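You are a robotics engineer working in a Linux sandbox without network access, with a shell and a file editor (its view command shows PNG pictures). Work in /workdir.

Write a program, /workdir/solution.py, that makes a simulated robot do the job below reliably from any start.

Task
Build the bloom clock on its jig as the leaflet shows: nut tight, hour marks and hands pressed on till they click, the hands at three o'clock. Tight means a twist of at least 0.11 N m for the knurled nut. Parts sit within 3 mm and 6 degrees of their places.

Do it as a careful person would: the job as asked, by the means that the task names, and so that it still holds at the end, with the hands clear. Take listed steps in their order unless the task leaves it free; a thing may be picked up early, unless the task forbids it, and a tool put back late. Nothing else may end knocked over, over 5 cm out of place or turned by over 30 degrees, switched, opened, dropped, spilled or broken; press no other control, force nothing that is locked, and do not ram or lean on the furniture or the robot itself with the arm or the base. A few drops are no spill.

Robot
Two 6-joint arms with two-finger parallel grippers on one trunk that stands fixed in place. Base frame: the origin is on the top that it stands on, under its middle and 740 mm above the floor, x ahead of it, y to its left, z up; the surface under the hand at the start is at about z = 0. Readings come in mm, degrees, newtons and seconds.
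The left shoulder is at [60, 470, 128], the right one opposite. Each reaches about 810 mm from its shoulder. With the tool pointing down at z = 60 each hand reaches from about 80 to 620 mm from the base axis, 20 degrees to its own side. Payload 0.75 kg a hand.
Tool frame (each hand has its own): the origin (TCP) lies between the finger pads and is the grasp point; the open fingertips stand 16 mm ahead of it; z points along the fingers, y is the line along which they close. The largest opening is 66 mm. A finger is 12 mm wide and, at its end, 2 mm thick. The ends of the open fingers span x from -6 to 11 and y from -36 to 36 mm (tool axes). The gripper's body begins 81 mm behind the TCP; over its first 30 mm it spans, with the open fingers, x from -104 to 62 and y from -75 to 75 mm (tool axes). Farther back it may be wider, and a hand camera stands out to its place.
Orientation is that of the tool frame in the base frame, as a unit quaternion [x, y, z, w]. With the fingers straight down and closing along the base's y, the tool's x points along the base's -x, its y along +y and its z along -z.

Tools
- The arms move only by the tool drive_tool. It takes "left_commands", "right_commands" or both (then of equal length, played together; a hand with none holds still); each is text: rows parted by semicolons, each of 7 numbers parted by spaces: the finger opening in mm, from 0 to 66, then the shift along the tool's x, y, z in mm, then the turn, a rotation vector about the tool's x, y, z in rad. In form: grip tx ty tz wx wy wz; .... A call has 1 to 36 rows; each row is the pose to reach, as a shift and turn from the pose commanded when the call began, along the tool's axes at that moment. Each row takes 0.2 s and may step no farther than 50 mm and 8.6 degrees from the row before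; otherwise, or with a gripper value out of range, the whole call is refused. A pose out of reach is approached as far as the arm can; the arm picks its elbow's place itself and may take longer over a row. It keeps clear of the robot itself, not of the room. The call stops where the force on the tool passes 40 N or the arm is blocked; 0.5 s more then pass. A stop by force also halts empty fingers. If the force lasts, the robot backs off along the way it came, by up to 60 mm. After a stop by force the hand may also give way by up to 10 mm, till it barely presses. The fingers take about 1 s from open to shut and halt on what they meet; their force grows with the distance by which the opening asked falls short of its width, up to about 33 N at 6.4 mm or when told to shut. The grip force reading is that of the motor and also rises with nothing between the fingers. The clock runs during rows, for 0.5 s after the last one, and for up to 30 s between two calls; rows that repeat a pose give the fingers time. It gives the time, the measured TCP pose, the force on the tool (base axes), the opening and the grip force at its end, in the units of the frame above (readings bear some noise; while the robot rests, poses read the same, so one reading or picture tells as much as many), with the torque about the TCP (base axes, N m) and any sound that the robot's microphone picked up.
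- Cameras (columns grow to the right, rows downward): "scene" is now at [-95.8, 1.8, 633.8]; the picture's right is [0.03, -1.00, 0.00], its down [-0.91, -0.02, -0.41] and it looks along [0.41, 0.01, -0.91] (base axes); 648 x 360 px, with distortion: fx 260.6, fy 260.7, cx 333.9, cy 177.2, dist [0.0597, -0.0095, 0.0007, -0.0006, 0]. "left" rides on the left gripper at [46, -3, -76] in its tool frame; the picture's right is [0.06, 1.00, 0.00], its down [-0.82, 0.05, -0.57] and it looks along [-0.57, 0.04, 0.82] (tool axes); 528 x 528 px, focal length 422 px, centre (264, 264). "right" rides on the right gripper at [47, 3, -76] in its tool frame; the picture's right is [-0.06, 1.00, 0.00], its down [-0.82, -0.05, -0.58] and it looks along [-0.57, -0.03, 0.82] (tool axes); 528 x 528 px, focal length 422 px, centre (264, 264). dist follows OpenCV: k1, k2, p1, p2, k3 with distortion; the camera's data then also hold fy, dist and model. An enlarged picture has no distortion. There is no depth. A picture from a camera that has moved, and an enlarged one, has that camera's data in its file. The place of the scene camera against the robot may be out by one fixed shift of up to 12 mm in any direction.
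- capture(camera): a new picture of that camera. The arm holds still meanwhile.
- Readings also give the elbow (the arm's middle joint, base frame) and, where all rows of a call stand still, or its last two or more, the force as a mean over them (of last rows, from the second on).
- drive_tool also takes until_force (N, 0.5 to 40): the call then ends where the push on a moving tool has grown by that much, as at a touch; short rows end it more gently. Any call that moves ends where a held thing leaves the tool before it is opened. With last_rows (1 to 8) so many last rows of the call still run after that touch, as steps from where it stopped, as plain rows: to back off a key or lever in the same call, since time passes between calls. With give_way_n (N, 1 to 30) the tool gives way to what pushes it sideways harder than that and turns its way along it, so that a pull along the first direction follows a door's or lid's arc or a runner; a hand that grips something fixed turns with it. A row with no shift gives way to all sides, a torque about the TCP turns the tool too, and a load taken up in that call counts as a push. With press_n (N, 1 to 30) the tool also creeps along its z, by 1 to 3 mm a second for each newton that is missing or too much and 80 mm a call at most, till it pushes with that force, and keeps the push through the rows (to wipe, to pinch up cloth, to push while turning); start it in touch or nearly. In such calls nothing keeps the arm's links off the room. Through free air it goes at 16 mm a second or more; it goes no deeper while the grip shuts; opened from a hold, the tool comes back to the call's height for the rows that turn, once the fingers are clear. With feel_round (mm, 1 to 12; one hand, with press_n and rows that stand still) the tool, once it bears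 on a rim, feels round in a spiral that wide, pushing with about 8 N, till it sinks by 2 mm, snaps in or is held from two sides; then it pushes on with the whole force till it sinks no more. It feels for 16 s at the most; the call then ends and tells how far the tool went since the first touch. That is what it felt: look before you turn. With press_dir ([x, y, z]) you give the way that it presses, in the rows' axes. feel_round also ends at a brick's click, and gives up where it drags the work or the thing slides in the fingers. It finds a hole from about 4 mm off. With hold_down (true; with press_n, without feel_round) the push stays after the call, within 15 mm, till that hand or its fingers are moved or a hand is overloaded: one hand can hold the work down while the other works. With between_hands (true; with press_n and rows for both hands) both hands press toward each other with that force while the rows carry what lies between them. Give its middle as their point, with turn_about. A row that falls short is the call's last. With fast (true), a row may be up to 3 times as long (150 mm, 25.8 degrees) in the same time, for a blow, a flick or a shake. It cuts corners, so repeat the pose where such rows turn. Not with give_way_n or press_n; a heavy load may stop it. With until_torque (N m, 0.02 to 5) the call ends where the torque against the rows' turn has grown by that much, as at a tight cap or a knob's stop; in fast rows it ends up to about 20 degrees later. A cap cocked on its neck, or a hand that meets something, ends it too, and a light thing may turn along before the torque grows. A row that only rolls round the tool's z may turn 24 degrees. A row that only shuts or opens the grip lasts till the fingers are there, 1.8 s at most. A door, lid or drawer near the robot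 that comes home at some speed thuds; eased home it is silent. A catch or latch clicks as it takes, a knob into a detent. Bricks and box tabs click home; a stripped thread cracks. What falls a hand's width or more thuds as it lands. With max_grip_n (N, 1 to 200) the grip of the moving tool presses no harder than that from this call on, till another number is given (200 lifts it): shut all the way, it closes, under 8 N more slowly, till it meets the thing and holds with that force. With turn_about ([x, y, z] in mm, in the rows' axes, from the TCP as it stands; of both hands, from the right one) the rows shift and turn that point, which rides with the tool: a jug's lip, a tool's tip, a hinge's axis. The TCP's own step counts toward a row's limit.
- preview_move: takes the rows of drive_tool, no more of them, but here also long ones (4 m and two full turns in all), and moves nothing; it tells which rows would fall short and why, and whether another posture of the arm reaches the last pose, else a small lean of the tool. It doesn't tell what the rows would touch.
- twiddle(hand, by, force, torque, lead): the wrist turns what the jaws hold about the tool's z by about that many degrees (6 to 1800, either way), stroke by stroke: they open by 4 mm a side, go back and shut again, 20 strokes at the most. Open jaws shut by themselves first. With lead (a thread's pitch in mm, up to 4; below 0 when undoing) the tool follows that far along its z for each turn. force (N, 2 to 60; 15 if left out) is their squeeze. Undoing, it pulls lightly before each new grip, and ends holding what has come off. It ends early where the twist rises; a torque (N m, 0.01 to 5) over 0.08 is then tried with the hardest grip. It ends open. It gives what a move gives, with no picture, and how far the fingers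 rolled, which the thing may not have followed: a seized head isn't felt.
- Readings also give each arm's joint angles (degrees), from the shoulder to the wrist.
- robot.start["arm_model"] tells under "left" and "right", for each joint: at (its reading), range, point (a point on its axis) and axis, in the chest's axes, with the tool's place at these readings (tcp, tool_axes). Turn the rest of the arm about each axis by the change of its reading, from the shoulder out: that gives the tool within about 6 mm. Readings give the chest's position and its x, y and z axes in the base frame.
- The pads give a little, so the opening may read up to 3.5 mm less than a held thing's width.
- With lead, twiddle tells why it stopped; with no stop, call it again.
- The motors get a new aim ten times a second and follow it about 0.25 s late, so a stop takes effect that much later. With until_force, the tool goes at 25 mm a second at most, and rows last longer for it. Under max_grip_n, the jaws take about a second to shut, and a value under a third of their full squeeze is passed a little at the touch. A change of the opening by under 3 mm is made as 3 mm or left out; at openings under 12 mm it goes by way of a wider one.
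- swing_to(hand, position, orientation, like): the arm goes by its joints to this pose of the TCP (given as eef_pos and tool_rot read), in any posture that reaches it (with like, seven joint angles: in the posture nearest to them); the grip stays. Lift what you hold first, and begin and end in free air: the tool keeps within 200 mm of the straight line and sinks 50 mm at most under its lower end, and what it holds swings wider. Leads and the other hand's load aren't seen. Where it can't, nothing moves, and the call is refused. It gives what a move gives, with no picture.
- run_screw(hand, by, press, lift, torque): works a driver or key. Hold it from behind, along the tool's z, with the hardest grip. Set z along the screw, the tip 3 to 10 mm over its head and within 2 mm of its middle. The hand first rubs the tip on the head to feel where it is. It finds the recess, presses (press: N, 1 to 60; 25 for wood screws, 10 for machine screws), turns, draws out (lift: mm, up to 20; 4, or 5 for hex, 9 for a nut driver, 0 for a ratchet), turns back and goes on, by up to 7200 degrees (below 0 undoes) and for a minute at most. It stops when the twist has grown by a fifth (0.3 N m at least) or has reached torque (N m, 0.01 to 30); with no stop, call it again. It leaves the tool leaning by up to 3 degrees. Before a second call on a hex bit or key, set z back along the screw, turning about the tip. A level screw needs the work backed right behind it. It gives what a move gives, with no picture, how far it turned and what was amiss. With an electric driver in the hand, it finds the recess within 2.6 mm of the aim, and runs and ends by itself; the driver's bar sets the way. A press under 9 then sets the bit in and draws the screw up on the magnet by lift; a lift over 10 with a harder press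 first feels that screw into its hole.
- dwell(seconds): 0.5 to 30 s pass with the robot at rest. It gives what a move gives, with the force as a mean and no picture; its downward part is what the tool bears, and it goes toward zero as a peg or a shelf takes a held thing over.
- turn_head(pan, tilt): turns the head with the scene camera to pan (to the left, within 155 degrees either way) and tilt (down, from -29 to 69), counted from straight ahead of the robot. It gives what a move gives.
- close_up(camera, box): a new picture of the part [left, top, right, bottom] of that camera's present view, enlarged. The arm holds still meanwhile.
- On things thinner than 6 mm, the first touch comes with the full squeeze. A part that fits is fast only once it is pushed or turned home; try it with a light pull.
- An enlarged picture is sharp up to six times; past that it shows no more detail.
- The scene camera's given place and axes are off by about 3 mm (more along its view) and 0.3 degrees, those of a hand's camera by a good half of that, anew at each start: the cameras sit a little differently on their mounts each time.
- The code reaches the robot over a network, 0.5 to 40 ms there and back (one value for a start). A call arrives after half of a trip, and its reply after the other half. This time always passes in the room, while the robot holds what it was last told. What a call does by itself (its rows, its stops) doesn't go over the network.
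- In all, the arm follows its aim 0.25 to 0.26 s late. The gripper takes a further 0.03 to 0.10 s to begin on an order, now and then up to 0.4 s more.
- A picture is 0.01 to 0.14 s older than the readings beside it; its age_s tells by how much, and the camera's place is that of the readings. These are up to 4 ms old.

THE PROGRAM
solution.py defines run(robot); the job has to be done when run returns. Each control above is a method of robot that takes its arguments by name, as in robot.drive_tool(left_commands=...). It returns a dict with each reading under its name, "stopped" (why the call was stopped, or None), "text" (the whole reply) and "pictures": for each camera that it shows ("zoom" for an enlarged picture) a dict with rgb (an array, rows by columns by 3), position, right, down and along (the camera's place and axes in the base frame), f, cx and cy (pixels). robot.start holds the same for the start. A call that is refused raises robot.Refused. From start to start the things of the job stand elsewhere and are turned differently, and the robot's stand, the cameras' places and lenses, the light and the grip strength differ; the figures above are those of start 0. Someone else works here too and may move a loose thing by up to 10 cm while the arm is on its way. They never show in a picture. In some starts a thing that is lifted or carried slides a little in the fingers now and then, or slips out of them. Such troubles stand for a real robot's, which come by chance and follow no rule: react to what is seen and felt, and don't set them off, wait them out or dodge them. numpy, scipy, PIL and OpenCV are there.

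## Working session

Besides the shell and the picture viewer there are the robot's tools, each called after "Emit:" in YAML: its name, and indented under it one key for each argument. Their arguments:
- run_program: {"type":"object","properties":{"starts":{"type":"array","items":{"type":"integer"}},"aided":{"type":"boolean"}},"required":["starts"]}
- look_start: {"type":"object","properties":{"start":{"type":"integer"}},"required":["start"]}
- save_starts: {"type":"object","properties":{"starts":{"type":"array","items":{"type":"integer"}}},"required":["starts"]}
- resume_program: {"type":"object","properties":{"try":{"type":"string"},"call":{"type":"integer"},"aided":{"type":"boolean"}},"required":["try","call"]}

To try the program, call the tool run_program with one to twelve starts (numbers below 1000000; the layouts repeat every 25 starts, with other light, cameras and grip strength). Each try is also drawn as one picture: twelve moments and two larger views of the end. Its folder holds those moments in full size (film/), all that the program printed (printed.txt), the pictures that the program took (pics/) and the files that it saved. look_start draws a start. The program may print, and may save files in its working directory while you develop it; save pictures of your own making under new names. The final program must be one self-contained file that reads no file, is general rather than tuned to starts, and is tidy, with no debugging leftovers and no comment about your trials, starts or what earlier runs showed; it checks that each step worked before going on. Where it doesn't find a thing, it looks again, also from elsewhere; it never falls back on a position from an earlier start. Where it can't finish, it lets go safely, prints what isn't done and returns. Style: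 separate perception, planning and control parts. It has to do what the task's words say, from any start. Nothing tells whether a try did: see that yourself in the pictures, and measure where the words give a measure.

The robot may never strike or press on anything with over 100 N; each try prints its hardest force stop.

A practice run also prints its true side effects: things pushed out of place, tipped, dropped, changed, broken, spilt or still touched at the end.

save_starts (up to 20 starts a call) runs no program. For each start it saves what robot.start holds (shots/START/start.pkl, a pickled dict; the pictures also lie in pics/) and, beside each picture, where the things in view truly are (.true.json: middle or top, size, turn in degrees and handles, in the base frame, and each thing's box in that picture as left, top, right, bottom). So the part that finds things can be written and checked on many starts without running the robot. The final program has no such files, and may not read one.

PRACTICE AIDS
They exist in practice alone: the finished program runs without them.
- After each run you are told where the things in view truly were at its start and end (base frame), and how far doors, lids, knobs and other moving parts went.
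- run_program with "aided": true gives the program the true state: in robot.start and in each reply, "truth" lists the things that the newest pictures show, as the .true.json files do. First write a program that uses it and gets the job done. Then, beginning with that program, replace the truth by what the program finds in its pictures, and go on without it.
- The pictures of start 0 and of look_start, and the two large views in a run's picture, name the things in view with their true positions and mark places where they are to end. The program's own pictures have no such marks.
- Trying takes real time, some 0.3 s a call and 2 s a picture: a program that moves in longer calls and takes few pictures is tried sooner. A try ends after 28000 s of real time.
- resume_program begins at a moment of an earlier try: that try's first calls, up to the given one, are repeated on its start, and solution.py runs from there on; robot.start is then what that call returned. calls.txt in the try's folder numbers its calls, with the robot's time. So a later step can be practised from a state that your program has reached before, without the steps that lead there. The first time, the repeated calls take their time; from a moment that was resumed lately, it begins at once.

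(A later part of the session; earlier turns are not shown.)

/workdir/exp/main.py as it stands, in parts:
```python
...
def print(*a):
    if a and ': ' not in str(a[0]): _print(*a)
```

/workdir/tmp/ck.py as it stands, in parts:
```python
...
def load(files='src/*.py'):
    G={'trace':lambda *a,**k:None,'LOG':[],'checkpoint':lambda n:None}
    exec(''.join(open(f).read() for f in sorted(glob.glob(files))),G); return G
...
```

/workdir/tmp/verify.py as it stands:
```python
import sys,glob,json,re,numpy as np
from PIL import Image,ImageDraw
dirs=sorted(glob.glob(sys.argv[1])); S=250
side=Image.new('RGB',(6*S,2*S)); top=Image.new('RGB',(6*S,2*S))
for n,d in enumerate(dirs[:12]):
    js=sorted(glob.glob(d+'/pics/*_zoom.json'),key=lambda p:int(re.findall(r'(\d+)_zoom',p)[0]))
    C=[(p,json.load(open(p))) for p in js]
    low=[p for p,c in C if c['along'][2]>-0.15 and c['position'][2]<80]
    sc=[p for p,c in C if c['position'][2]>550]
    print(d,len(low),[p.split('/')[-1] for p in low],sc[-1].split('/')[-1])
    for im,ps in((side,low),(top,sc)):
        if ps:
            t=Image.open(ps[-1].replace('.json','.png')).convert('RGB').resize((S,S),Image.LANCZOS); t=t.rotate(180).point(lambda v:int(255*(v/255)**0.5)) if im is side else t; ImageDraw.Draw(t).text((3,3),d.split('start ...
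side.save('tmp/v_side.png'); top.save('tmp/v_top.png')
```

View /workdir/tmp/v_side.png

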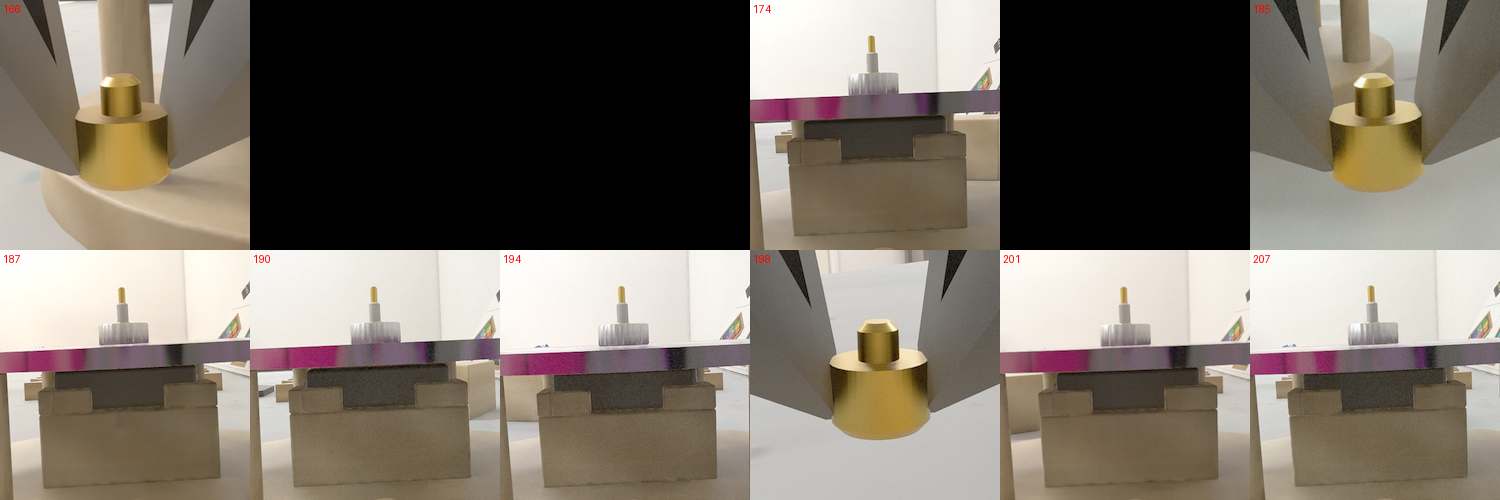

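View /workdir/runs/092_start190/film.png

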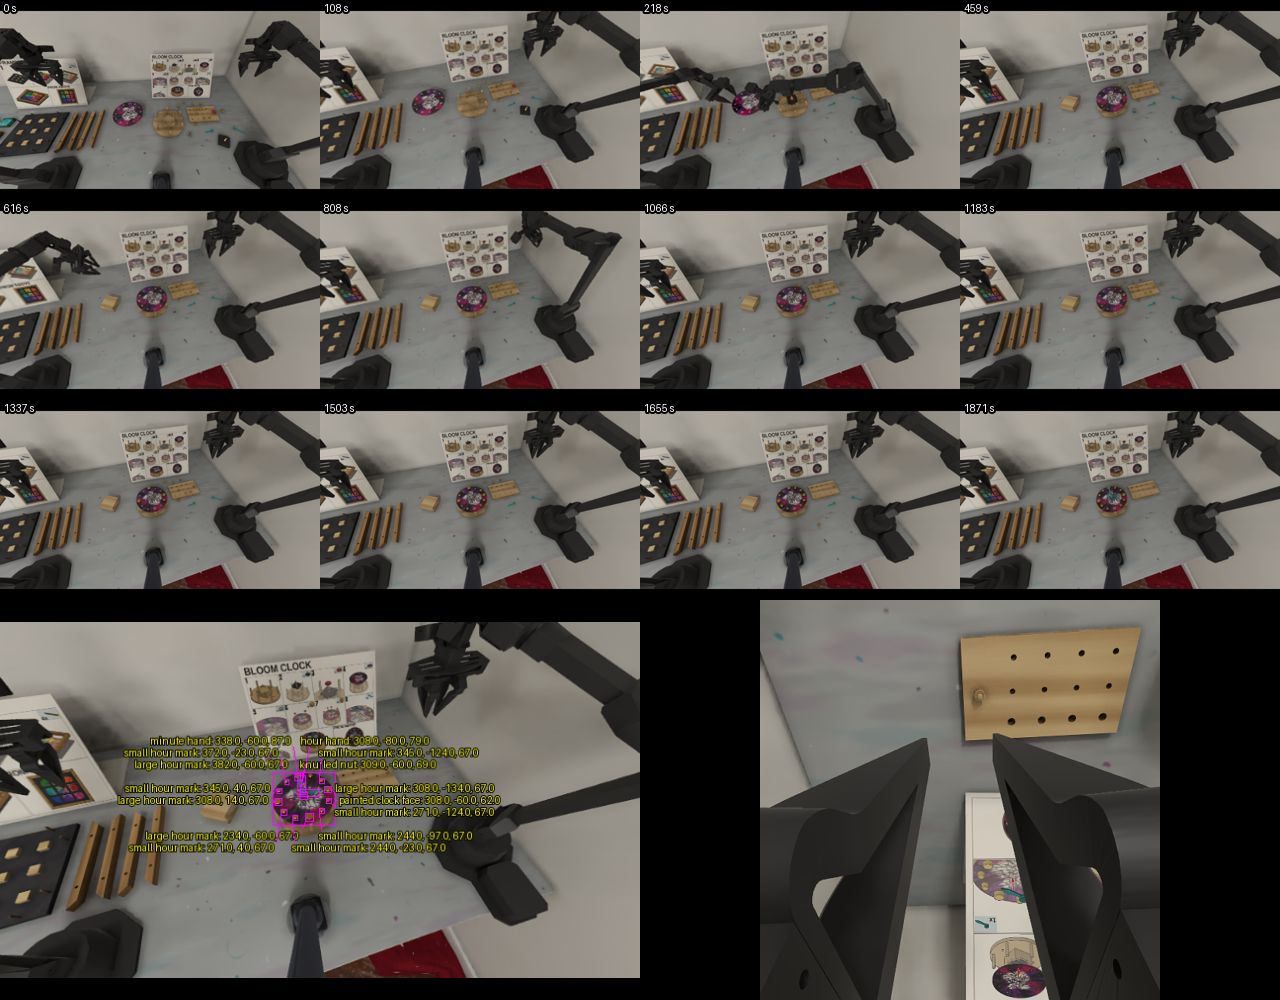

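```bash
cd /workdir; python3 - <<'EOF'
from PIL import Image,ImageDraw
import glob,json,re,numpy as np
S=300; im=Image.new('RGB',(3*S,S))
for n,p in enumerate(['166/pics/417','185/pics/397','198/pics/393']):
    t=Image.open(f'runs/092_start{p}_zoom.png').convert('RGB').resize((S,S)).rotate(180).point(lambda v:int(255*(v/255)**0.5)); ImageDraw.Draw(t).text((3,3),p,fill=(255,0,0)); im.paste(t,(n*S,0))
im.save('tmp/a.png')
d='runs/092_start190'
calls={int(l.split()[0]):l.split()[1:] for l in open(d+'/calls.txt') if l.split()[0].isdigit()}
js=sorted(glob.glob(d+'/pics/*_zoom.json'),key=lambda p:int(re.findall(r'(\d+)_zoom',p)[0]))
for p in js:
    k=int(re.findall(r'(\d+)_zoom',p)[0])
    if 225<k<790:
        c=json.load(open(p)); e=np.array(c['position']); a=np.array(c['along']); hit=e-a*(e[2]-4)/a[2]
        if c['f']>500: print(k,'S' if e[2]>550 else 'H',hit[:2].round(),round(c['f']),end=' | ')
EOF
echo; sed -n 40,100p src/s_job.py; sed -n 125,151p src/f_survey.py
```

```text
226 S [ 330. -149.] 1105 | 228 S [ 330. -149.] 1105 | 230 S [ 330. -149.] 1131 | 236 S [ 330. -149.] 1148 | 240 S [ 330. -149.] 1252 | 241 S [ 330. -149.] 1235 | 242 S [ 330. -149.] 1252 | 243 S [ 330. -149.] 1261 | 244 S [ 330. -149.] 1271 | 245 S [ 330. -149.] 1253 | 246 S [ 330. -149.] 1230 | 247 S [ 330. -149.] 1253 | 248 S [ 330. -149.] 1263 | 249 S [ 330. -149.] 1251 | 250 S [ 330. -149.] 1231 | 251 S [ 330. -149.] 1251 | 252 S [ 330. -149.] 1265 | 253 S [ 330. -149.] 1256 | 254 S [ 330. -149.] 1270 | 256 H [ 239. -148.] 2122 | 258 H [ 243. -148.] 1938 | 268 H [ 240. -148.] 1428 | 275 S [ 330. -149.] 1252 | 276 S [ 330. -149.] 1235 | 277 S [ 330. -149.] 1252 | 278 S [ 330. -149.] 1261 | 279 S [ 330. -149.] 1271 | 280 S [ 330. -149.] 1253 | 281 S [ 330. -149.] 1230 | 282 S [ 330. -149.] 1253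 | 283 S [ 330. -149.] 1263 | 284 S [ 330. -149.] 1251 | 285 S [ 330. -149.] 1231 | 286 S [ 330. -149.] 1251 | 287 S [ 330. -149.] 1265 | 288 S [ 330. -149.] 1256 | 289 S [ 330. -149.] 1270 | 291 S [ 330. -149.] 1252 | 292 S [ 330. -149.] 1235 | 293 S [ 330. -149.] 1252 | 294 S [ 330. -149.] 1261 | 295 S [ 330. -149.] 1271 | 296 S [ 330. -149.] 1253 | 297 S [ 330. -149.] 1230 | 298 S [ 330. -149.] 1253 | 299 S [ 330. -149.] 1263 | 300 S [ 330. -149.] 1251 | 301 S [ 330. -149.] 1231 | 302 S [ 330. -149.] 1251 | 303 S [ 330. -149.] 1265 | 304 S [ 330. -149.] 1256 | 305 S [ 330. -149.] 1270 | 347 S [ 330. -149.] 1252 | 348 S [ 330. -149.] 1235 | 349 S [ 330. -149.] 1252 | 350 S [ 330. -149.] 1261 | 351 S [ 330. -149.] 1271 | 352 S [ 330. -149.] 1253 | 353 S [ 330. -149.] 1230 | 354 S [ 330. -149.] 1253 | 355 S [ 330. -149.] 1263 | 356 S [ 330. -149.] 1251 | 357 S [ 330. -149.] 1231 | 358 S [ 330. -149.] 1251 | 359 S [ 330. -149.] 1265 | 360 S [ 330. -149.] 1256 | 361 S [ 330. -149.] 1270 | 363 S [ 330. -149.] 1252 | 364 S [ 330. -149.] 1235 | 365 S [ 330. -149.] 1252 | 366 S [ 330. -149.] 1261 | 367 S [ 330. -149.] 1271 | 368 S [ 330. -149.] 1253 | 369 S [ 330. -149.] 1230 | 370 S [ 330. -149.] 1253 | 371 S [ 330. -149.] 1263 | 372 S [ 330. -149.] 1251 | 373 S [ 330. -149.] 1231 | 374 S [ 330. -149.] 1251 | 375 S [ 330. -149.] 1265 | 376 S [ 330. -149.] 1256 | 377 S [ 330. -149.] 1270 | 418 S [ 330. -149.] 1252 | 419 S [ 330. -149.] 1235 | 420 S [ 330. -149.] 1252 | 421 S [ 330. -149.] 1261 | 422 S [ 330. -149.] 1271 | 423 S [ 330. -149.] 1253 | 424 S [ 330. -149.] 1230 | 425 S [ 330. -149.] 1253 | 426 S [ 330. -149.] 1263 | 427 S [ 330. -149.] 1251 | 428 S [ 330. -149.] 1231 | 429 S [ 330. -149.] 1251 | 430 S [ 330. -149.] 1265 | 431 S [ 330. -149.] 1256 | 432 S [ 330. -149.]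 1270 | 434 S [ 330. -149.] 1252 | 435 S [ 330. -149.] 1235 | 436 S [ 330. -149.] 1252 | 437 S [ 330. -149.] 1261 | 438 S [ 330. -149.] 1271 | 439 S [ 330. -149.] 1253 | 440 S [ 330. -149.] 1230 | 441 S [ 330. -149.] 1253 | 442 S [ 330. -149.] 1263 | 443 S [ 330. -149.] 1251 | 444 S [ 330. -149.] 1231 | 445 S [ 330. -149.] 1251 | 446 S [ 330. -149.] 1265 | 447 S [ 330. -149.] 1256 | 448 S [ 330. -149.] 1270 | 489 S [ 330. -149.] 1252 | 490 S [ 330. -149.] 1235 | 491 S [ 330. -149.] 1252 | 492 S [ 330. -149.] 1261 | 493 S [ 330. -149.] 1271 | 494 S [ 330. -149.] 1253 | 495 S [ 330. -149.] 1230 | 496 S [ 330. -149.] 1253 | 497 S [ 330. -149.] 1263 | 498 S [ 330. -149.] 1251 | 499 S [ 330. -149.] 1231 | 500 S [ 330. -149.] 1251 | 501 S [ 330. -149.] 1265 | 502 S [ 330. -149.] 1256 | 503 S [ 330. -149.] 1270 | 505 S [ 330. -149.] 1252 | 506 S [ 330. -149.] 1235 | 507 S [ 330. -149.] 1252 | 508 S [ 330. -149.] 1261 | 509 S [ 330. -149.] 1271 | 510 S [ 330. -149.] 1253 | 511 S [ 330. -149.] 1230 | 512 S [ 330. -149.] 1253 | 513 S [ 330. -149.] 1263 | 514 S [ 330. -149.] 1251 | 515 S [ 330. -149.] 1231 | 516 S [ 330. -149.] 1251 | 517 S [ 330. -149.] 1265 | 518 S [ 330. -149.] 1256 | 519 S [ 330. -149.] 1270 | 559 S [ 330. -149.] 1252 | 560 S [ 330. -149.] 1235 | 561 S [ 330. -149.] 1252 | 562 S [ 330. -149.] 1261 | 563 S [ 330. -149.] 1271 | 564 S [ 330. -149.] 1253 | 565 S [ 330. -149.] 1230 | 566 S [ 330. -149.] 1253 | 567 S [ 330. -149.] 1263 | 568 S [ 330. -149.] 1251 | 569 S [ 330. -149.] 1231 | 570 S [ 330. -149.] 1251 | 571 S [ 330. -149.] 1265 | 572 S [ 330. -149.] 1256 | 573 S [ 330. -149.] 1270 | 575 S [ 330. -149.] 1252 | 576 S [ 330. -149.] 1235 | 577 S [ 330. -149.] 1252 | 578 S [ 330. -149.] 1261 | 579 S [ 330. -149.] 1271 | 580 S [ 330. -149.] 1253 | 581 S [ 330.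 -149.] 1230 | 582 S [ 330. -149.] 1253 | 583 S [ 330. -149.] 1263 | 584 S [ 330. -149.] 1251 | 585 S [ 330. -149.] 1231 | 586 S [ 330. -149.] 1251 | 587 S [ 330. -149.] 1265 | 588 S [ 330. -149.] 1256 | 589 S [ 330. -149.] 1270 | 629 S [ 330. -149.] 1252 | 630 S [ 330. -149.] 1235 | 631 S [ 330. -149.] 1252 | 632 S [ 330. -149.] 1261 | 633 S [ 330. -149.] 1271 | 634 S [ 330. -149.] 1253 | 635 S [ 330. -149.] 1230 | 636 S [ 330. -149.] 1253 | 637 S [ 330. -149.] 1263 | 638 S [ 330. -149.] 1251 | 639 S [ 330. -149.] 1231 | 640 S [ 330. -149.] 1251 | 641 S [ 330. -149.] 1265 | 642 S [ 330. -149.] 1256 | 643 S [ 330. -149.] 1270 | 645 S [ 330. -149.] 1252 | 646 S [ 330. -149.] 1235 | 647 S [ 330. -149.] 1252 | 648 S [ 330. -149.] 1261 | 649 S [ 330. -149.] 1271 | 650 S [ 330. -149.] 1253 | 651 S [ 330. -149.] 1230 | 652 S [ 330. -149.] 1253 | 653 S [ 330. -149.] 1263 | 654 S [ 330. -149.] 1251 | 655 S [ 330. -149.] 1231 | 656 S [ 330. -149.] 1251 | 657 S [ 330. -149.] 1265 | 658 S [ 330. -149.] 1256 | 659 S [ 330. -149.] 1270 | 699 S [ 330. -149.] 1252 | 700 S [ 330. -149.] 1235 | 701 S [ 330. -149.] 1252 | 702 S [ 330. -149.] 1261 | 703 S [ 330. -149.] 1271 | 704 S [ 330. -149.] 1253 | 705 S [ 330. -149.] 1230 | 706 S [ 330. -149.] 1253 | 707 S [ 330. -149.] 1263 | 708 S [ 330. -149.] 1251 | 709 S [ 330. -149.] 1231 | 710 S [ 330. -149.] 1251 | 711 S [ 330. -149.] 1265 | 712 S [ 330. -149.] 1256 | 713 S [ 330. -149.] 1270 | 715 S [ 330. -149.] 1252 | 716 S [ 330. -149.] 1235 | 717 S [ 330. -149.] 1252 | 718 S [ 330. -149.] 1261 | 719 S [ 330. -149.] 1271 | 720 S [ 330. -149.] 1253 | 721 S [ 330. -149.] 1230 | 722 S [ 330. -149.] 1253 | 723 S [ 330. -149.] 1263 | 724 S [ 330. -149.] 1251 | 725 S [ 330. -149.] 1231 | 726 S [ 330. -149.] 1251 | 727 S [ 330. -149.] 1265 | 728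 S [ 330. -149.] 1256 | 729 S [ 330. -149.] 1270 | 731 H [ 226. -144.] 2122 | 733 H [ 190. -140.] 2122 | 735 H [ 188. -170.] 1938 | 748 H [ 206. -179.] 1428 | 752 H [-294.  528.] 1428 | 753 H [-294.  528.] 1456 | 760 H [-231.  458.] 1904 | 763 H [227. -99.] 1904 | 777 H [244. -92.] 1626 | 786 H [245. -92.] 1615 | 
                            and not any(same_part(part, known) for known in self.bench.loose))

    def relay(self, part, seats):
        """Lays a part that can't go straight to a seat where it can; tells whether that was possible."""
        stops = plan_stopovers(self.bench, self.eye, self.hand.arm.base, part.kind, seats, [part])
        for hand in self.hands:
            if hand.pick(part, plan_grasps(self.bench.solids([part]), hand.arm.base, part, stops, final=False)):
                hand.measure_held()
                hand.set_down(stops)
                return True
        return False

    def move_aside(self, part):
        """Takes a part in any way and lays it on a free spot, as upright as may be; tells whether that was possible."""
        for hand in self.hands:
            if hand.pick(part, plan_rough_grasps(self.bench.solids([part]), hand.arm.base, part)):
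                trace("aside", None, None, p=part.frame[:3, 3], axis=part.frame[:3, 2])
                self.put_away(hand)
                return True
        return False

    def make_room(self, part):
        """Moves an awkward part aside, or else one of its neighbours; tells whether that was possible."""
        near = sorted(self.bench.loose, key=lambda other: flat_distance(middle_of(other), middle_of(part)))
        near = (self.examined(other) for other in near if flat_distance(middle_of(other), middle_of(part)) < 75)
        return any(other is not None and self.move_aside(other) for other in near)

    def take(self, kind, seats):
        """Picks a part up, or else lays one more handily."""
        for look in (self.surveyed, self.surveyed, self.searched):
            awkward = []
            for part in map(self.examined, look(kind)):
                if part is not None and part.kind == kind:
                    if self.hand.pick(part, plan_grasps(self.bench.solids([part]), self.hand.arm.base, part, seats)):
                        self.hand.measure_held()
                        return
                    awkward.append(part)
                    trace("awkward", None, None, p=part.frame[:3, 3], axis=part.frame[:3, 2])
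                    if look == self.searched:
                        break
            if any(self.relay(part, seats) for part in awkward) or any(self.make_room(part) for part in awkward):
                return
        raise Trouble(f"no {kind} can be taken")

    def bring(self, kind, seats):
        """Gets a part into the hand and over one of some seats, and tells which."""
        hand = self.hand
        for _ in range(8):
            if hand.held is None:
                self.take(kind, seats)
            if hand.held is not None and hand.held.kind == kind and hand.seat_among(seats) is not None:
                seat = hand.hover(seats)
                if hand.measure_held():
                    return seat
            elif hand.held is not None:
                self.put_away(hand)
        raise Trouble(f"the {kind} can't be brought to its place")

    def put_away(self, hand):
        """Lays a held part on a free spot: so that it stays, best of all upright, or else tipped as far upright as may be."""
        things = self.bench.things()
        kind = min(BLADE_LENGTH, key=lambda kind: abs(BLADE_LENGTH[kind] - 1 - np.linalg.norm(tip)))
        hands.append(Part(kind, pose(hub, rot_z(heading(tip)))))
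    return hands


def find_nut(view, bench):
    """Dark bores with an even grey ring round them, the clearest first."""
    per_mm, light = view.scale(np.zeros(3)), brightness(view)
    grey = (view.rgb.min(2) > 0.75 * view.rgb.max(2)) & (light > 62)
    ring, bore = (np.maximum(ring_kernel(*radii, 1, per_mm), 0) for radii in ((5.5, 9.5), (0, 3.4)))
    shade = cv2.filter2D(light, -1, bore) / (cv2.filter2D(light, -1, ring) + 1)
    likely = (shade < 0.5) & (cv2.filter2D(grey.astype(np.float32), -1, ring) > 0.9)
    spots = sorted(patches(view, likely, 0, 60), key=lambda pixels: values_at(shade, pixels).min())
    return [Part("nut", pose(bench.foot_under(view, pixels.mean(0), 9))) for pixels in spots]


def find_parts(view, bench):
    """All that looks like a loose part of the kit and lies where one can."""
    for part in bench.fitted:
        bodies = map(turned_body, PIECES[part.kind]) if part.kind == "movement" else bodies_of(part.kind)
        for corners in (apply(part.frame, body) for body in bodies):
            if not bench.on_face(corners[0]) or corners[:, 2].max() > bench.face[2, 3] + 1:
                view.paint_over(corners, (100, 100, 100), 4)
    cases = find_movement(view, bench) if bench.lacks("movement") else []
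    others = [part for find in (find_marks, find_washer, find_hands, find_nut) for part in find(view, bench)
              if not any(flat_distance(part.frame[:3, 3], case.frame[:3, 3]) < 1.2 * CASE_HALF for case in cases)]
    return [part for part in cases + others if bench.may_lie_at(part.frame[:3, 3])]
```

View /workdir/tmp/a.png

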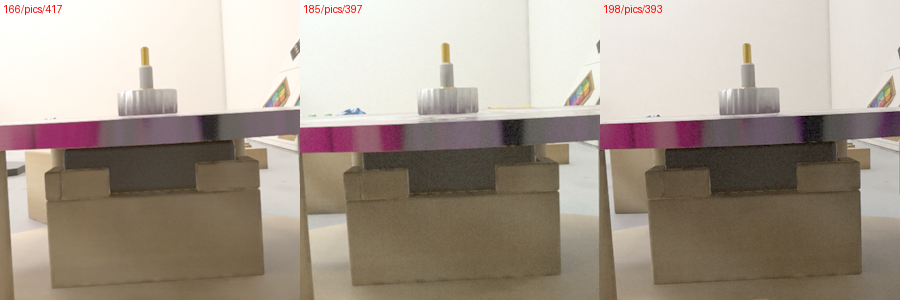

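```bash
cd /workdir; python3 - <<'EOF'
from PIL import Image,ImageDraw
import glob,json,re,numpy as np
d='runs/092_start190/pics/'
S=300; im=Image.new('RGB',(5*S,S))
def crop(k,p):
    c=json.load(open(f'{d}{k}_zoom.json')); v=np.array(p)-c['position']; z=v@c['along']
    return c['cx']+c['f']*(v@c['right'])/z, c['cy']+c['f']*(v@c['down'])/z, c
best=min(range(715,730),key=lambda k:(lambda u,v,c:abs(u-c['cx'])+abs(v-c['cy']))(*crop(k,[190,-170,8])))
u,v,c=crop(best,[190,-170,8]); t=Image.open(f'{d}{best}_zoom.png').convert('RGB'); print(best,u,v,t.size)
im.paste(t.crop((int(u-100),int(v-100),int(u+100),int(v+100))).resize((S,S)),(0,0))
for n,k in enumerate([731,733,735,752]):
    t=Image.open(f'{d}{k}_zoom.png').convert('RGB').resize((S,S)); ImageDraw.Draw(t).text((3,3),str(k),fill=(255,0,0)); im.paste(t,((n+1)*S,0))
im.save('tmp/a.png')
EOF
sed -n 1,124p src/f_survey.py; sed -n '/def survey/,/^$/p' src/p_rig.py; sed -n '/def examine/,/^$/p' src/q_hand.py
```

```text
721 480.2518856773414 370.11804407370437 (648, 359)


# ======================================================================================
# Perception: finding things roughly, in an overhead picture in which the table's grey is 100
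# ======================================================================================

BENCH_MIDDLE, BENCH_REACH = (BENCH_LOW + BENCH_HIGH) / 2, (BENCH_HIGH - BENCH_LOW).max() / 2


def best_match(view, image, height, kernels, per_mm, middle=BENCH_MIDDLE, reach=BENCH_REACH):
    """The level frame at which one of these kernels, listed by their turn, fits an image best, and how well."""
    rim = max(len(kernel) for kernel in kernels.values()) // 2
    flat = view.flatten(image.astype(np.float32), pose([*middle[:2], height]), reach + rim / per_mm, per_mm)
    matches = {turn: peak(cv2.matchTemplate(flat, kernel, cv2.TM_CCORR)) for turn, kernel in kernels.items()}
    turn = max(matches, key=lambda turn: matches[turn][1])
    return pose([*middle[:2] + matches[turn][0] / per_mm, 0], rot_z(turn)), matches[turn][1]


def patches(view, mask, least, most):
    """The pixels of each patch in a mask whose area on the table lies between these, in square mm."""
    count, labels, stats, _ = cv2.connectedComponentsWithStats(mask.astype(np.uint8))
    for label in range(1, count):
        left, top, width, height, size = stats[label]
        if least < size / view.scale(view.on_plane([left, top], 0)) ** 2 < most:
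            yield np.argwhere(labels[top:top + height, left:left + width] == label)[:, ::-1] + [left + 0.5, top + 0.5]


def values_at(image, pixels):
    return image[pixels[:, 1].astype(int), pixels[:, 0].astype(int)]


def tidied(mask, gaps, specks=1):
    """A mask with its narrow gaps filled and its narrow specks taken away; both widths are in pixels."""
    closed = cv2.morphologyEx(mask.astype(np.uint8), cv2.MORPH_CLOSE, cv2.getStructuringElement(cv2.MORPH_ELLIPSE, (gaps, gaps)))
    return cv2.morphologyEx(closed, cv2.MORPH_OPEN, cv2.getStructuringElement(cv2.MORPH_ELLIPSE, (specks, specks)))


def wood_mask(view):
    return (yellow_share(view) > 0.25) & (view.rgb[..., 1] > 0.6 * view.rgb[..., 0])


def gold_mask(view):
    red, green, _ = np.moveaxis(view.rgb, -1, 0)
    share = yellow_share(view)
    return ((share > 0.61) | (share > 0.3) & (red > 190)) & (green > 0.5 * red)


def find_leaflet(view, jig):
    """The frame in the middle of the leaflet's foot, with x pointing behind it, by its white margin behind the jig."""
    kernels = {turn: box_kernel((5, LEAFLET_HALF_WIDTH), 12, turn, 0.4, front_only=True) for turn in range(-24, 25)}
    frame, score = best_match(view, np.clip(view.rgb.min(2) - 95, 0, 30), 0, kernels, 0.4, apply(jig, [230, 0, 0]), 220)
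    return frame @ pose([-10, 0, 0]) if score > 8 else None


def find_jig(view):
    """The jig's frame, by its round base and its two screws."""
    wood = wood_mask(view)
    frame, score = best_match(view, wood, JIG_TOP, {0: ring_kernel(0, JIG_RADIUS, 12, 0.5)}, 0.5)
    matches = [best_match(view, ~wood, screw[2], {0: ring_kernel(0, 4, 4, 2)}, 2, screw, 18) for screw in apply(frame, JIG_SCREWS)]
    left, right = (screw[:3, 3] for screw, _ in matches)
    if min(score, *(strength for _, strength in matches)) < 0.4 or abs(flat_distance(left, right) - 2 * JIG_SCREWS[0, 1]) > 6:
        return None
    return pose((left + right) / 2, rot_z(heading(left - right) - 90))


def find_board(view, jig):
    """The frame of the board on which some of the parts are laid out."""
    wood = (yellow_share(view) > 0.25).astype(np.float32)
    cv2.fillConvexPoly(wood, view.project(apply(jig, circle(JIG_RADIUS + 3, JIG_TOP))).astype(np.int32), 0)
    kernels = {turn: box_kernel(np.add(BOARD_HALF, 3), 10, turn, 0.3) for turn in range(-42, 43, 3)}
    frame, score = best_match(view, wood, BOARD_TOP / 2, kernels, 0.3)
    if score < 0.55:
        return None
    corners = box_corners((-BOARD_HALF[0], -BOARD_HALF[1], 0), (*BOARD_HALF, BOARD_TOP))
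    image = 100 * yellow_share(view).clip(0, 0.42)
    return fit_outline([view], lambda view, frame: [(image, silhouette_edges(view, frame, corners, 6))],
                       frame, (5, 5, 0, 0, 0, 3), (8, 4, 2)).frame


def find_movement(view, bench):
    """Gold with a dark square case round it."""
    dark = (brightness(view) < 62) & (view.rgb.min(2) > 0.65 * view.rgb.max(2))
    gold = tidied(gold_mask(view), 5)
    kernels = {turn: box_kernel((CASE_HALF + 2, CASE_HALF + 2), 10, turn, 0.5) for turn in range(-45, 45, 5)}
    cases = []
    for pixels in patches(view, gold, 8, 400):
        foot = bench.foot_under(view, pixels.mean(0), 25)
        if view.flatten(dark.astype(np.float32), pose(foot + CASE_TOP * UP), 20, 0.5).mean() > 0.55:
            cases.append((*best_match(view, dark | gold, foot[2] + CASE_TOP / 2, kernels, 0.5, foot, 14), foot[2]))
    frame, score, height = max(cases, key=lambda case: case[1], default=(None, 0, 0))
    return [Part("movement", shifted(frame, height * UP))] if score > 0.5 else []


def find_marks(view, bench):
    """Gold patches, the largest first, each taken to stand upright."""
    sized = []
    for pixels in patches(view, tidied(gold_mask(view), 5, 7), 75, 900):
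        foot = bench.foot_under(view, pixels.mean(0), 9)
        if bench.on_board(foot, 8):
            foot = view.on_plane(pixels.mean(0), BOARD_TOP - MARK_PIN + 9) - 9 * UP
        slant = flat_distance(foot, view.eye) / view.eye[2]
        sized.append((len(pixels) / view.scale(foot) ** 2 / (195 + 130 * slant), foot))
    return [Part("large mark" if size > 1 else "small mark", pose(foot)) for size, foot in sorted(sized, key=lambda item: -item[0])]


def find_washer(view, bench):
    washers = []
    for pixels in patches(view, (redness(view) > 20) & (yellow_share(view) > 0.62), 250, 900):
        foot = view.on_plane(pixels.mean(0), WASHER_REST + 1.5) - 1.5 * UP
        if bench.board is None or flat_distance(foot, apply(bench.board, BOARD_POST)) > 12:
            foot = bench.foot_under(view, pixels.mean(0), 1.5)
        washers.append(Part("washer", pose(foot)))
    return washers


def find_hands(view, bench):
    """Teal patches: the hub is where one is thickest, the tip lies farthest from it."""
    mask, hands = (tealness(view) > 22) & (view.rgb[..., 0] < 0.5 * view.rgb[..., 1]), []
    thickness = cv2.distanceTransform(tidied(mask, 13), cv2.DIST_L2, 5)
    for pixels in patches(view, mask, 220, 1100):
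        depth = values_at(thickness, pixels)
        hub = bench.foot_under(view, pixels[depth > 0.8 * depth.max()].mean(0), 4)
        reaches = view.on_plane(pixels, hub[2] + 1) - hub
        tip = reaches[np.argmax(np.linalg.norm(reaches, axis=1))]
    def survey_fixtures(self):
        view, bench = self.cameras.survey(), self.bench
        bench.jig = find_jig(view)
        bench.leaflet = None if bench.jig is None else find_leaflet(view, bench.jig)
        if bench.leaflet is None:
            raise Trouble("the jig or the leaflet is not to be seen")
        bench.board = find_board(view, bench.jig)
        bench.loose = find_parts(view, bench)

    def survey(self):
        """Looks over the bench anew; parts that were seen closely, or that are hidden now, are kept in mind."""
        self.make_way()
        view, bench = self.cameras.survey(), self.bench
        board = find_board(view, bench.jig)
        bench.board = bench.board if board is None else board
        bench.loose = [part for part in merged(bench, find_parts(view, bench), view.eye) if bench.lacks(part.kind)]
        trace("survey", None, None, n=[sum(part.kind == kind for part in bench.loose) for kind in PIECES], board=board if board is None else [*board[:2, 3], heading(board[:3, 0])])

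    def examine(self, part):
        """How a loose part lies, as seen from near by; None if it is not made out. What is fitted does not count."""
        sights, views, found = [], [], None
        while found is None and len(views) < 2 and self.look_at(centre_of(part), 185, sights):
            sights.append(self.arm.tool[:3, :3] @ SIGHT)
            views.append(self.view_of(part, 12))
            for other in self.bench.fitted:
                if other.kind in MARKS and flat_distance(middle_of(other), middle_of(part)) < 60:
                    views[-1].paint_over(corners_of(other), (100, 100, 100), int(views[-1].scale(middle_of(other))))
            found = measure_loose(views, part)
            trace("examine", views[-1], found, part=part)
        return None if found is None or self.bench.is_fitted(found) else found
```

View /workdir/tmp/a.png

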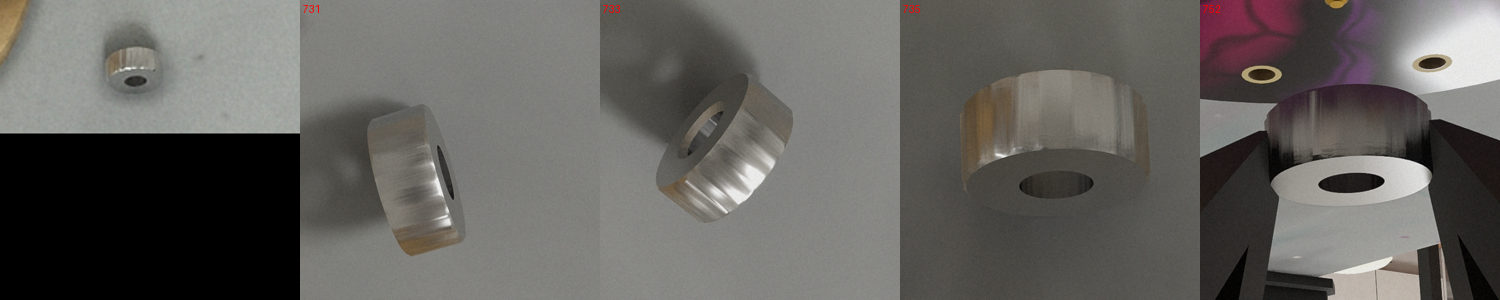

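```bash
cd /workdir; cat src/n_cameras.py; sed -n 1,196p src/d_view.py | grep -n "def \|class "; sed -n '/^def overhead/,/^def /p' src/d_view.py; sed -n 1,184p src/k_bench.py
```

```text
# ======================================================================================
# Control: the cameras
# ======================================================================================

class Cameras:
    """Takes pictures, takes the colour cast out of them and gives them their true camera poses."""

    def __init__(self, link, arms, calibration):
        self.link, self.arms, self.calibration = link, arms, calibration
        self.last = dict(link.start["pictures"])
        self.casts = {name: table_colour(picture["rgb"]) for name, picture in self.last.items()}

    def view_of(self, name, picture):
        if name == "scene":
            view = View(picture, stated_frame(picture) @ self.calibration.mounts[name])
        else:
            arm = self.arms[name]
            view = View(picture, arm.tool @ self.calibration.mounts[name])
            for corners in finger_covers(arm.opening):
                view.cover(apply(arm.tool, corners))
        view.rgb *= self.casts[name].mean() / self.casts[name]
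        return view

    def whole(self, name):
        self.last[name] = self.link.call("capture", camera=name)["pictures"][name]
        return self.present(name)

    def present(self, name):
        """How a camera stands now, with its last whole picture."""
        return self.view_of(name, self.last[name])

    def enlarged(self, name, corner, size):
        box = [int(round(value)) for value in (*corner, *(corner + size))]
        return self.view_of(name, self.link.call("close_up", camera=name, box=box)["pictures"]["zoom"])

    def close(self, name, point, radius):
        """An enlarged picture of a ball round a point."""
        present = self.present(name)
        size = present.size * np.clip(2 * radius * present.scale(point) / present.size[1], 1 / 6, 1)
        return self.enlarged(name, np.clip(present.project(point) - size / 2, 0, present.size - size), size)

    def survey(self):
        """The whole bench from the scene camera, pieced together from enlarged pictures."""
        whole = self.whole("scene")
        places = box_skin((*BENCH_LOW, 0), (*BENCH_HIGH, 0), 20)
        pixels = np.clip(whole.project(places), 1, whole.size - 1)
        size = whole.size * max(0.52 * whole.focal[0] / whole.size[0], 1 / 6)
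        tiles = []
        for cell in np.unique((pixels - pixels.min(0)) // (size - 8), axis=0):
            tile = self.enlarged("scene", np.clip(pixels.min(0) + cell * (size - 8) - 4, 0, whole.size - size), size)
            grid = np.stack(np.meshgrid(*(np.arange(4.0, length - 4, 4) for length in tile.size)), -1)
            same = whole.sample(whole.rgb, whole.project(tile.eye + 500 * tile.ray(grid)))
            tile.rgb *= np.median(same / np.maximum(tile.sample(tile.rgb, grid), 1))
            tiles.append(tile)
        return overhead(tiles, BENCH_LOW, BENCH_HIGH, 1.5)
6:def stated_frame(picture):
12:class View:
15:    def __init__(self, picture, frame):
27:    def eye(self):
30:    def depth(self, points):
33:    def scale(self, point):
37:    def project(self, points):
45:    def shows(self, pixels, margin=0.0):
48:    def cover(self, corners):
52:    def hidden(self, points):
60:    def overlaps(self, points, corners):
66:    def ray(self, pixels):
70:    def on_plane(self, pixels, height):
74:    def sample(self, image, pixels, border=cv2.BORDER_REPLICATE):
79:    def flatten(self, image, frame, half, per_mm):
88:    def paint_over(self, corners, colour, spare):
95:    def channel(self, *weights):
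102:def finger_covers(opening, margin=0.5):
110:def peak(scores):
121:def brightness(view):
125:def darkness(view):
129:def woodness(view):
133:def goldness(view):
137:def redness(view):
141:def tealness(view):
145:def yellow_share(view):
150:def table_colour(rgb):
157:def ring_kernel(inner, outer, surround, per_mm):
162:    def band(low, high):
169:def box_kernel(half, surround, turn, per_mm, front_only=False):
180:def overhead(views, low, high, per_mm):
187:    def to_pixels(view):
def overhead(views, low, high, per_mm):
    """Joins pictures from one place into one that looks straight down on the table, whose grey is made 100."""
    eye, size = views[0].eye, ((np.asarray(high) - low) * per_mm).astype(int)
    picture = {"position": eye, "right": [0, -1, 0], "down": [-1, 0, 0], "along": -UP, "f": per_mm * eye[2],
               "cx": (high[1] - eye[1]) * per_mm, "cy": (high[0] - eye[0]) * per_mm, "rgb": np.zeros((*size, 3))}
    joined = View(picture, stated_frame(picture))

    def to_pixels(view):
        lens = [[view.focal[0], 0, view.centre[0] - 0.5], [0, view.focal[1], view.centre[1] - 0.5], [0, 0, 1]]
        return lens @ view.frame[:3, :3].T

    for view in views:
        warp, shape = to_pixels(joined) @ np.linalg.inv(to_pixels(view)), tuple(size[::-1].tolist())
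        inside = cv2.warpPerspective(np.pad(np.ones(view.size[::-1] - 8, np.uint8), 4), warp, shape, flags=cv2.INTER_NEAREST)
        joined.rgb[inside > 0] = cv2.warpPerspective(view.rgb, warp, shape)[inside > 0]
    joined.rgb *= 100 / table_colour(joined.rgb)
    return joined


# ======================================================================================
# Planning: what stands where, and how near an arm comes to it
# ======================================================================================

class Solid:
    """A convex obstacle: all that lies behind some planes and, given a radius, within that of its frame's z."""

    def __init__(self, frame, planes, radius=None, margin=0.0):
        self.back, self.planes, self.radius, self.margin = inverse(frame), np.array(planes, float), radius, margin

    @classmethod
    def box(cls, frame, low, high, margin=0.0):
        return cls(frame, np.c_[np.r_[-np.eye(3), np.eye(3)], np.r_[np.negative(low), high]], None, margin)

    @classmethod
    def drum(cls, frame, radius, bottom, top, margin=0.0):
        return cls(frame, [[0, 0, -1, -bottom], [0, 0, 1, top]], radius, margin)

    def distance(self, points):
        local = apply(self.back, points)
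        beyond = local @ self.planes[:, :3].T - self.planes[:, 3]
        if self.radius is not None:
            beyond = np.c_[beyond, np.hypot(local[:, 0], local[:, 1]) - self.radius]
        return np.sqrt((np.maximum(beyond, 0) ** 2).sum(1)) + np.minimum(beyond.max(1), 0) - self.margin


def part_solids(part, margin=0.0):
    solids = [Solid.drum(part.frame, max(radius for radius, _ in piece), piece[0][1], piece[-1][1], margin)
              for piece in PIECES[part.kind]]
    if part.kind == "movement":
        solids.append(Solid.box(part.frame, *CASE_BOX, margin))
    if part.kind in BLADE_LENGTH:
        solids.append(Solid.box(part.frame, (0, -5, 0), (BLADE_LENGTH[part.kind], 5, 1.5), margin))
    return solids


def box_skin(low, high, step):
    """Points on the surface of a box."""
    lines = [np.linspace(a, b, int((b - a) / step) + 2) for a, b in zip(low, high)]
    points = np.array(list(product(*lines)))
    return points[np.any((points == low) | (points == high), axis=1)]


@lru_cache(maxsize=None)
def hand_balls(opening):
    """Balls (x, y, z, radius) that stand for a hand; the radii also allow for errors in its turn."""
    balls = [np.c_[skin, np.full(len(skin), 5.0)] for skin in (box_skin(*box, 15) for box in HAND_BOXES)]
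    for height in (0, 3, 6, 10, 15, 21, 28, 36, 44, 52, 61, 70, 80, 92):
        least, most, inner, outer = (np.interp(height, FINGER[:, 0], column) for column in FINGER.T[1:])
        section = np.unique(box_skin((least, inner, 0), (most, outer, 0), 5 + height / 8), axis=0)
        for side in (-1, 1):
            balls.append(np.c_[section[:, 0], side * (section[:, 1] + opening / 2),
                               np.tile([FINGERTIP_Z - height, 0.05 * height], (len(section), 1))])
    return np.concatenate(balls)


def part_balls(part):
    """Balls that stand for a part that is carried."""
    points = [circle(radius, height, 8) for piece in PIECES[part.kind] for radius, height in piece]
    if part.kind == "movement":
        points.append(box_skin(*CASE_BOX, 9))
    if part.kind in BLADE_LENGTH:
        points.append(box_skin((0, -4, 0), (BLADE_LENGTH[part.kind], 4, 1), 6))
    points = apply(part.frame, np.concatenate(points))
    return np.c_[points, np.zeros(len(points))]


class Bench:
    """What is known of the table and the things on it."""

    def __init__(self):
        self.bases = [pose(shoulder) for shoulder in SHOULDER.values()]
        self.leaflet = self.jig = self.board = self.face = self.face_rest = None
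        self.loose = []
        self.examined = []
        self.fitted = []

    @property
    def nest(self):
        """The movement's seat."""
        return pose([*self.jig[:2, 3], NEST_FLOOR], self.jig[:3, :3])

    def replace(self, old, new):
        """Puts a closer measure of a loose part, or nothing, in the place of an older one."""
        self.loose = [part for part in self.loose if part is not old and (new is None or not same_part(part, new))]
        if new is not None:
            self.loose.append(new)
            self.examined.append(new)

    def note_face(self, face):
        """Where the face is seen on its stand, that tells the stand's place too."""
        self.face = face
        if abs(face[2, 3] - FACE_THICKNESS - FACE_REST_TOP) < 6:
            self.face_rest = pose(face[:3, 3] * [1, 1, 0])

    def is_examined(self, part):
        return any(part is other for other in self.examined)

    def lacks(self, kind):
        """Whether the clock still lacks a part of this kind, of whatever size."""
        return sum(family(part.kind) == family(kind) for part in self.fitted) < KIT[family(kind)]

    def is_fitted(self, part):
        return any(part.kind == other.kind and np.linalg.norm(middle_of(part) - middle_of(other)) < 6 for other in self.fitted)

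    def on_board(self, point, inset=0.0):
        return self.board is not None and np.all(np.abs(apply(inverse(self.board), point)[:2]) < np.subtract(BOARD_HALF, inset))

    def on_face(self, point, inset=0.0):
        return self.face is not None and flat_distance(point, self.face[:3, 3]) < FACE_RADIUS - inset

    def on_jig(self, point, inset=0.0):
        return self.jig is not None and flat_distance(point, self.jig[:3, 3]) < JIG_RADIUS - inset

    def on_nest(self, point, inset=0.0):
        return self.jig is not None and np.all(np.abs(apply(inverse(self.jig), point)[:2]) < NEST_OUTER - inset)

    def foot_under(self, view, pixel, rise):
        """The foot of a thing of which a pixel shows a point this high, on the first top that can bear it."""
        tops = [(NEST_FLOOR + CASE_TOP * bool(self.fitted), self.on_nest), (BOARD_TOP, self.on_board), (JIG_TOP, self.on_jig)]
        if self.face is not None:
            tops.insert(0, (self.face[2, 3], self.on_face))
        for height, bears in tops:
            if bears(view.on_plane(pixel, height + rise), 3):
                return view.on_plane(pixel, height + rise) - rise * UP
        return view.on_plane(pixel, rise) - rise * UP

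    def may_lie_at(self, point):
        """Whether a loose part may lie here, in the open part of this work place."""
        return min(solid.distance(point[None] + 12 * UP)[0] + solid.margin for solid in self.room()) > 0

    def room(self):
        """The robot's own feet, the bounds of the work place and the leaflet."""
        solids = [Solid.drum(pose(), 45, 0, 700, 10)]
        plate = np.r_[np.c_[circle(1, 0, 8), np.full(8, FOOT_HALF)], [[0, 0, 1, FOOT_TOP]]]
        for foot in (pose(base[:3, 3] * [1, 1, 0]) for base in self.bases):
            solids += [Solid(foot, plate, margin=2), Solid.drum(foot, COLUMN_RADIUS, 0, COLUMN_TOP, 5)]
        if self.jig is not None:
            solids += [Solid(self.jig, [[0, 1, 0, WALL_Y]], margin=10),
                       Solid(self.jig, [[0, -1, 0, -NEIGHBOUR_Y], [0, 0, 1, 25]], margin=5),
                       Solid(self.jig @ pose(NEIGHBOUR_LEAFLET), [[*rot_y(25) @ [-1, 0, 0], 0], [0, -1, 0, 0]], margin=5)]
        if self.leaflet is not None:
            solids.append(Solid(self.leaflet, [[*rot_y(LEAFLET_LEAN) @ [-1, 0, 0], 0], [0, 0, 1, LEAFLET_HEIGHT],
                                               [0, 1, 0, LEAFLET_HALF_WIDTH + 8], [0, -1, 0, LEAFLET_HALF_WIDTH + 8]], margin=5))
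        return solids

    def solids(self, without=(), face=True):
        """All obstacles but some parts."""
        return self.things(without, face) + [Solid(pose(), [[0, 0, 1, 0]])]

    def things(self, without=(), face=True):
        """The same but for the table."""
        solids = self.room()
        if self.jig is not None:
            solids += [Solid.drum(self.jig, JIG_RADIUS, 0, JIG_TOP),
                       Solid.box(self.jig, (-NEST_OUTER, -NEST_OUTER, 0), (NEST_OUTER, NEST_OUTER, NEST_TOP))]
            solids += [Solid.drum(self.jig @ pose(place), POST_RADIUS, 0, POST_TOP) for place in circle(POST_CIRCLE, 0, 6)]
        if self.board is not None:
            solids += [Solid.box(self.board, (-BOARD_HALF[0], -BOARD_HALF[1], 0), (*BOARD_HALF, BOARD_TOP)),
                       Solid.drum(self.board @ pose(BOARD_POST), 6, 0, WASHER_REST)]
        if self.face_rest is not None:
            solids.append(Solid.drum(self.face_rest, FACE_REST_RADIUS, 0, FACE_REST_TOP))
        if self.face is not None and face:
            solids.append(Solid.drum(self.face, FACE_RADIUS, -FACE_THICKNESS, 0))
        for parts, margin in ((self.loose, 1.5), (self.fitted, 0.0)):
            solids += [solid for part in parts if not any(part is other for other in without) for solid in part_solids(part, margin)]
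        return solids


def clearance(solids, base, joints, opening, held=None, enough=30.0):
    """How near an arm comes to obstacles, counted up to what is enough; `held` is a part in its tool frame."""
    elbow, wrist, tool = arm_chain(base, joints)
    balls = hand_balls(round(opening))
    if held is not None:
        balls = np.concatenate([balls, part_balls(held)])
    points = np.concatenate([apply(tool, balls[:, :3]), np.linspace(elbow, wrist, 8)])
    radii = np.r_[balls[:, 3], np.full(8, LINK_RADIUS)]
    # Only what comes near a few large balls round the hand has to be looked at closely.
    coarse = np.concatenate([apply(tool, [[0, 0, 0], [-15, 0, -110]]), np.linspace(elbow, wrist, 4)])
    sizes = np.array([100, 130, 90, 90, 90, 90])
    return min([enough] + [(solid.distance(points) - radii).min() for solid in solids
                           if (solid.distance(coarse) - sizes).min() < enough])
```

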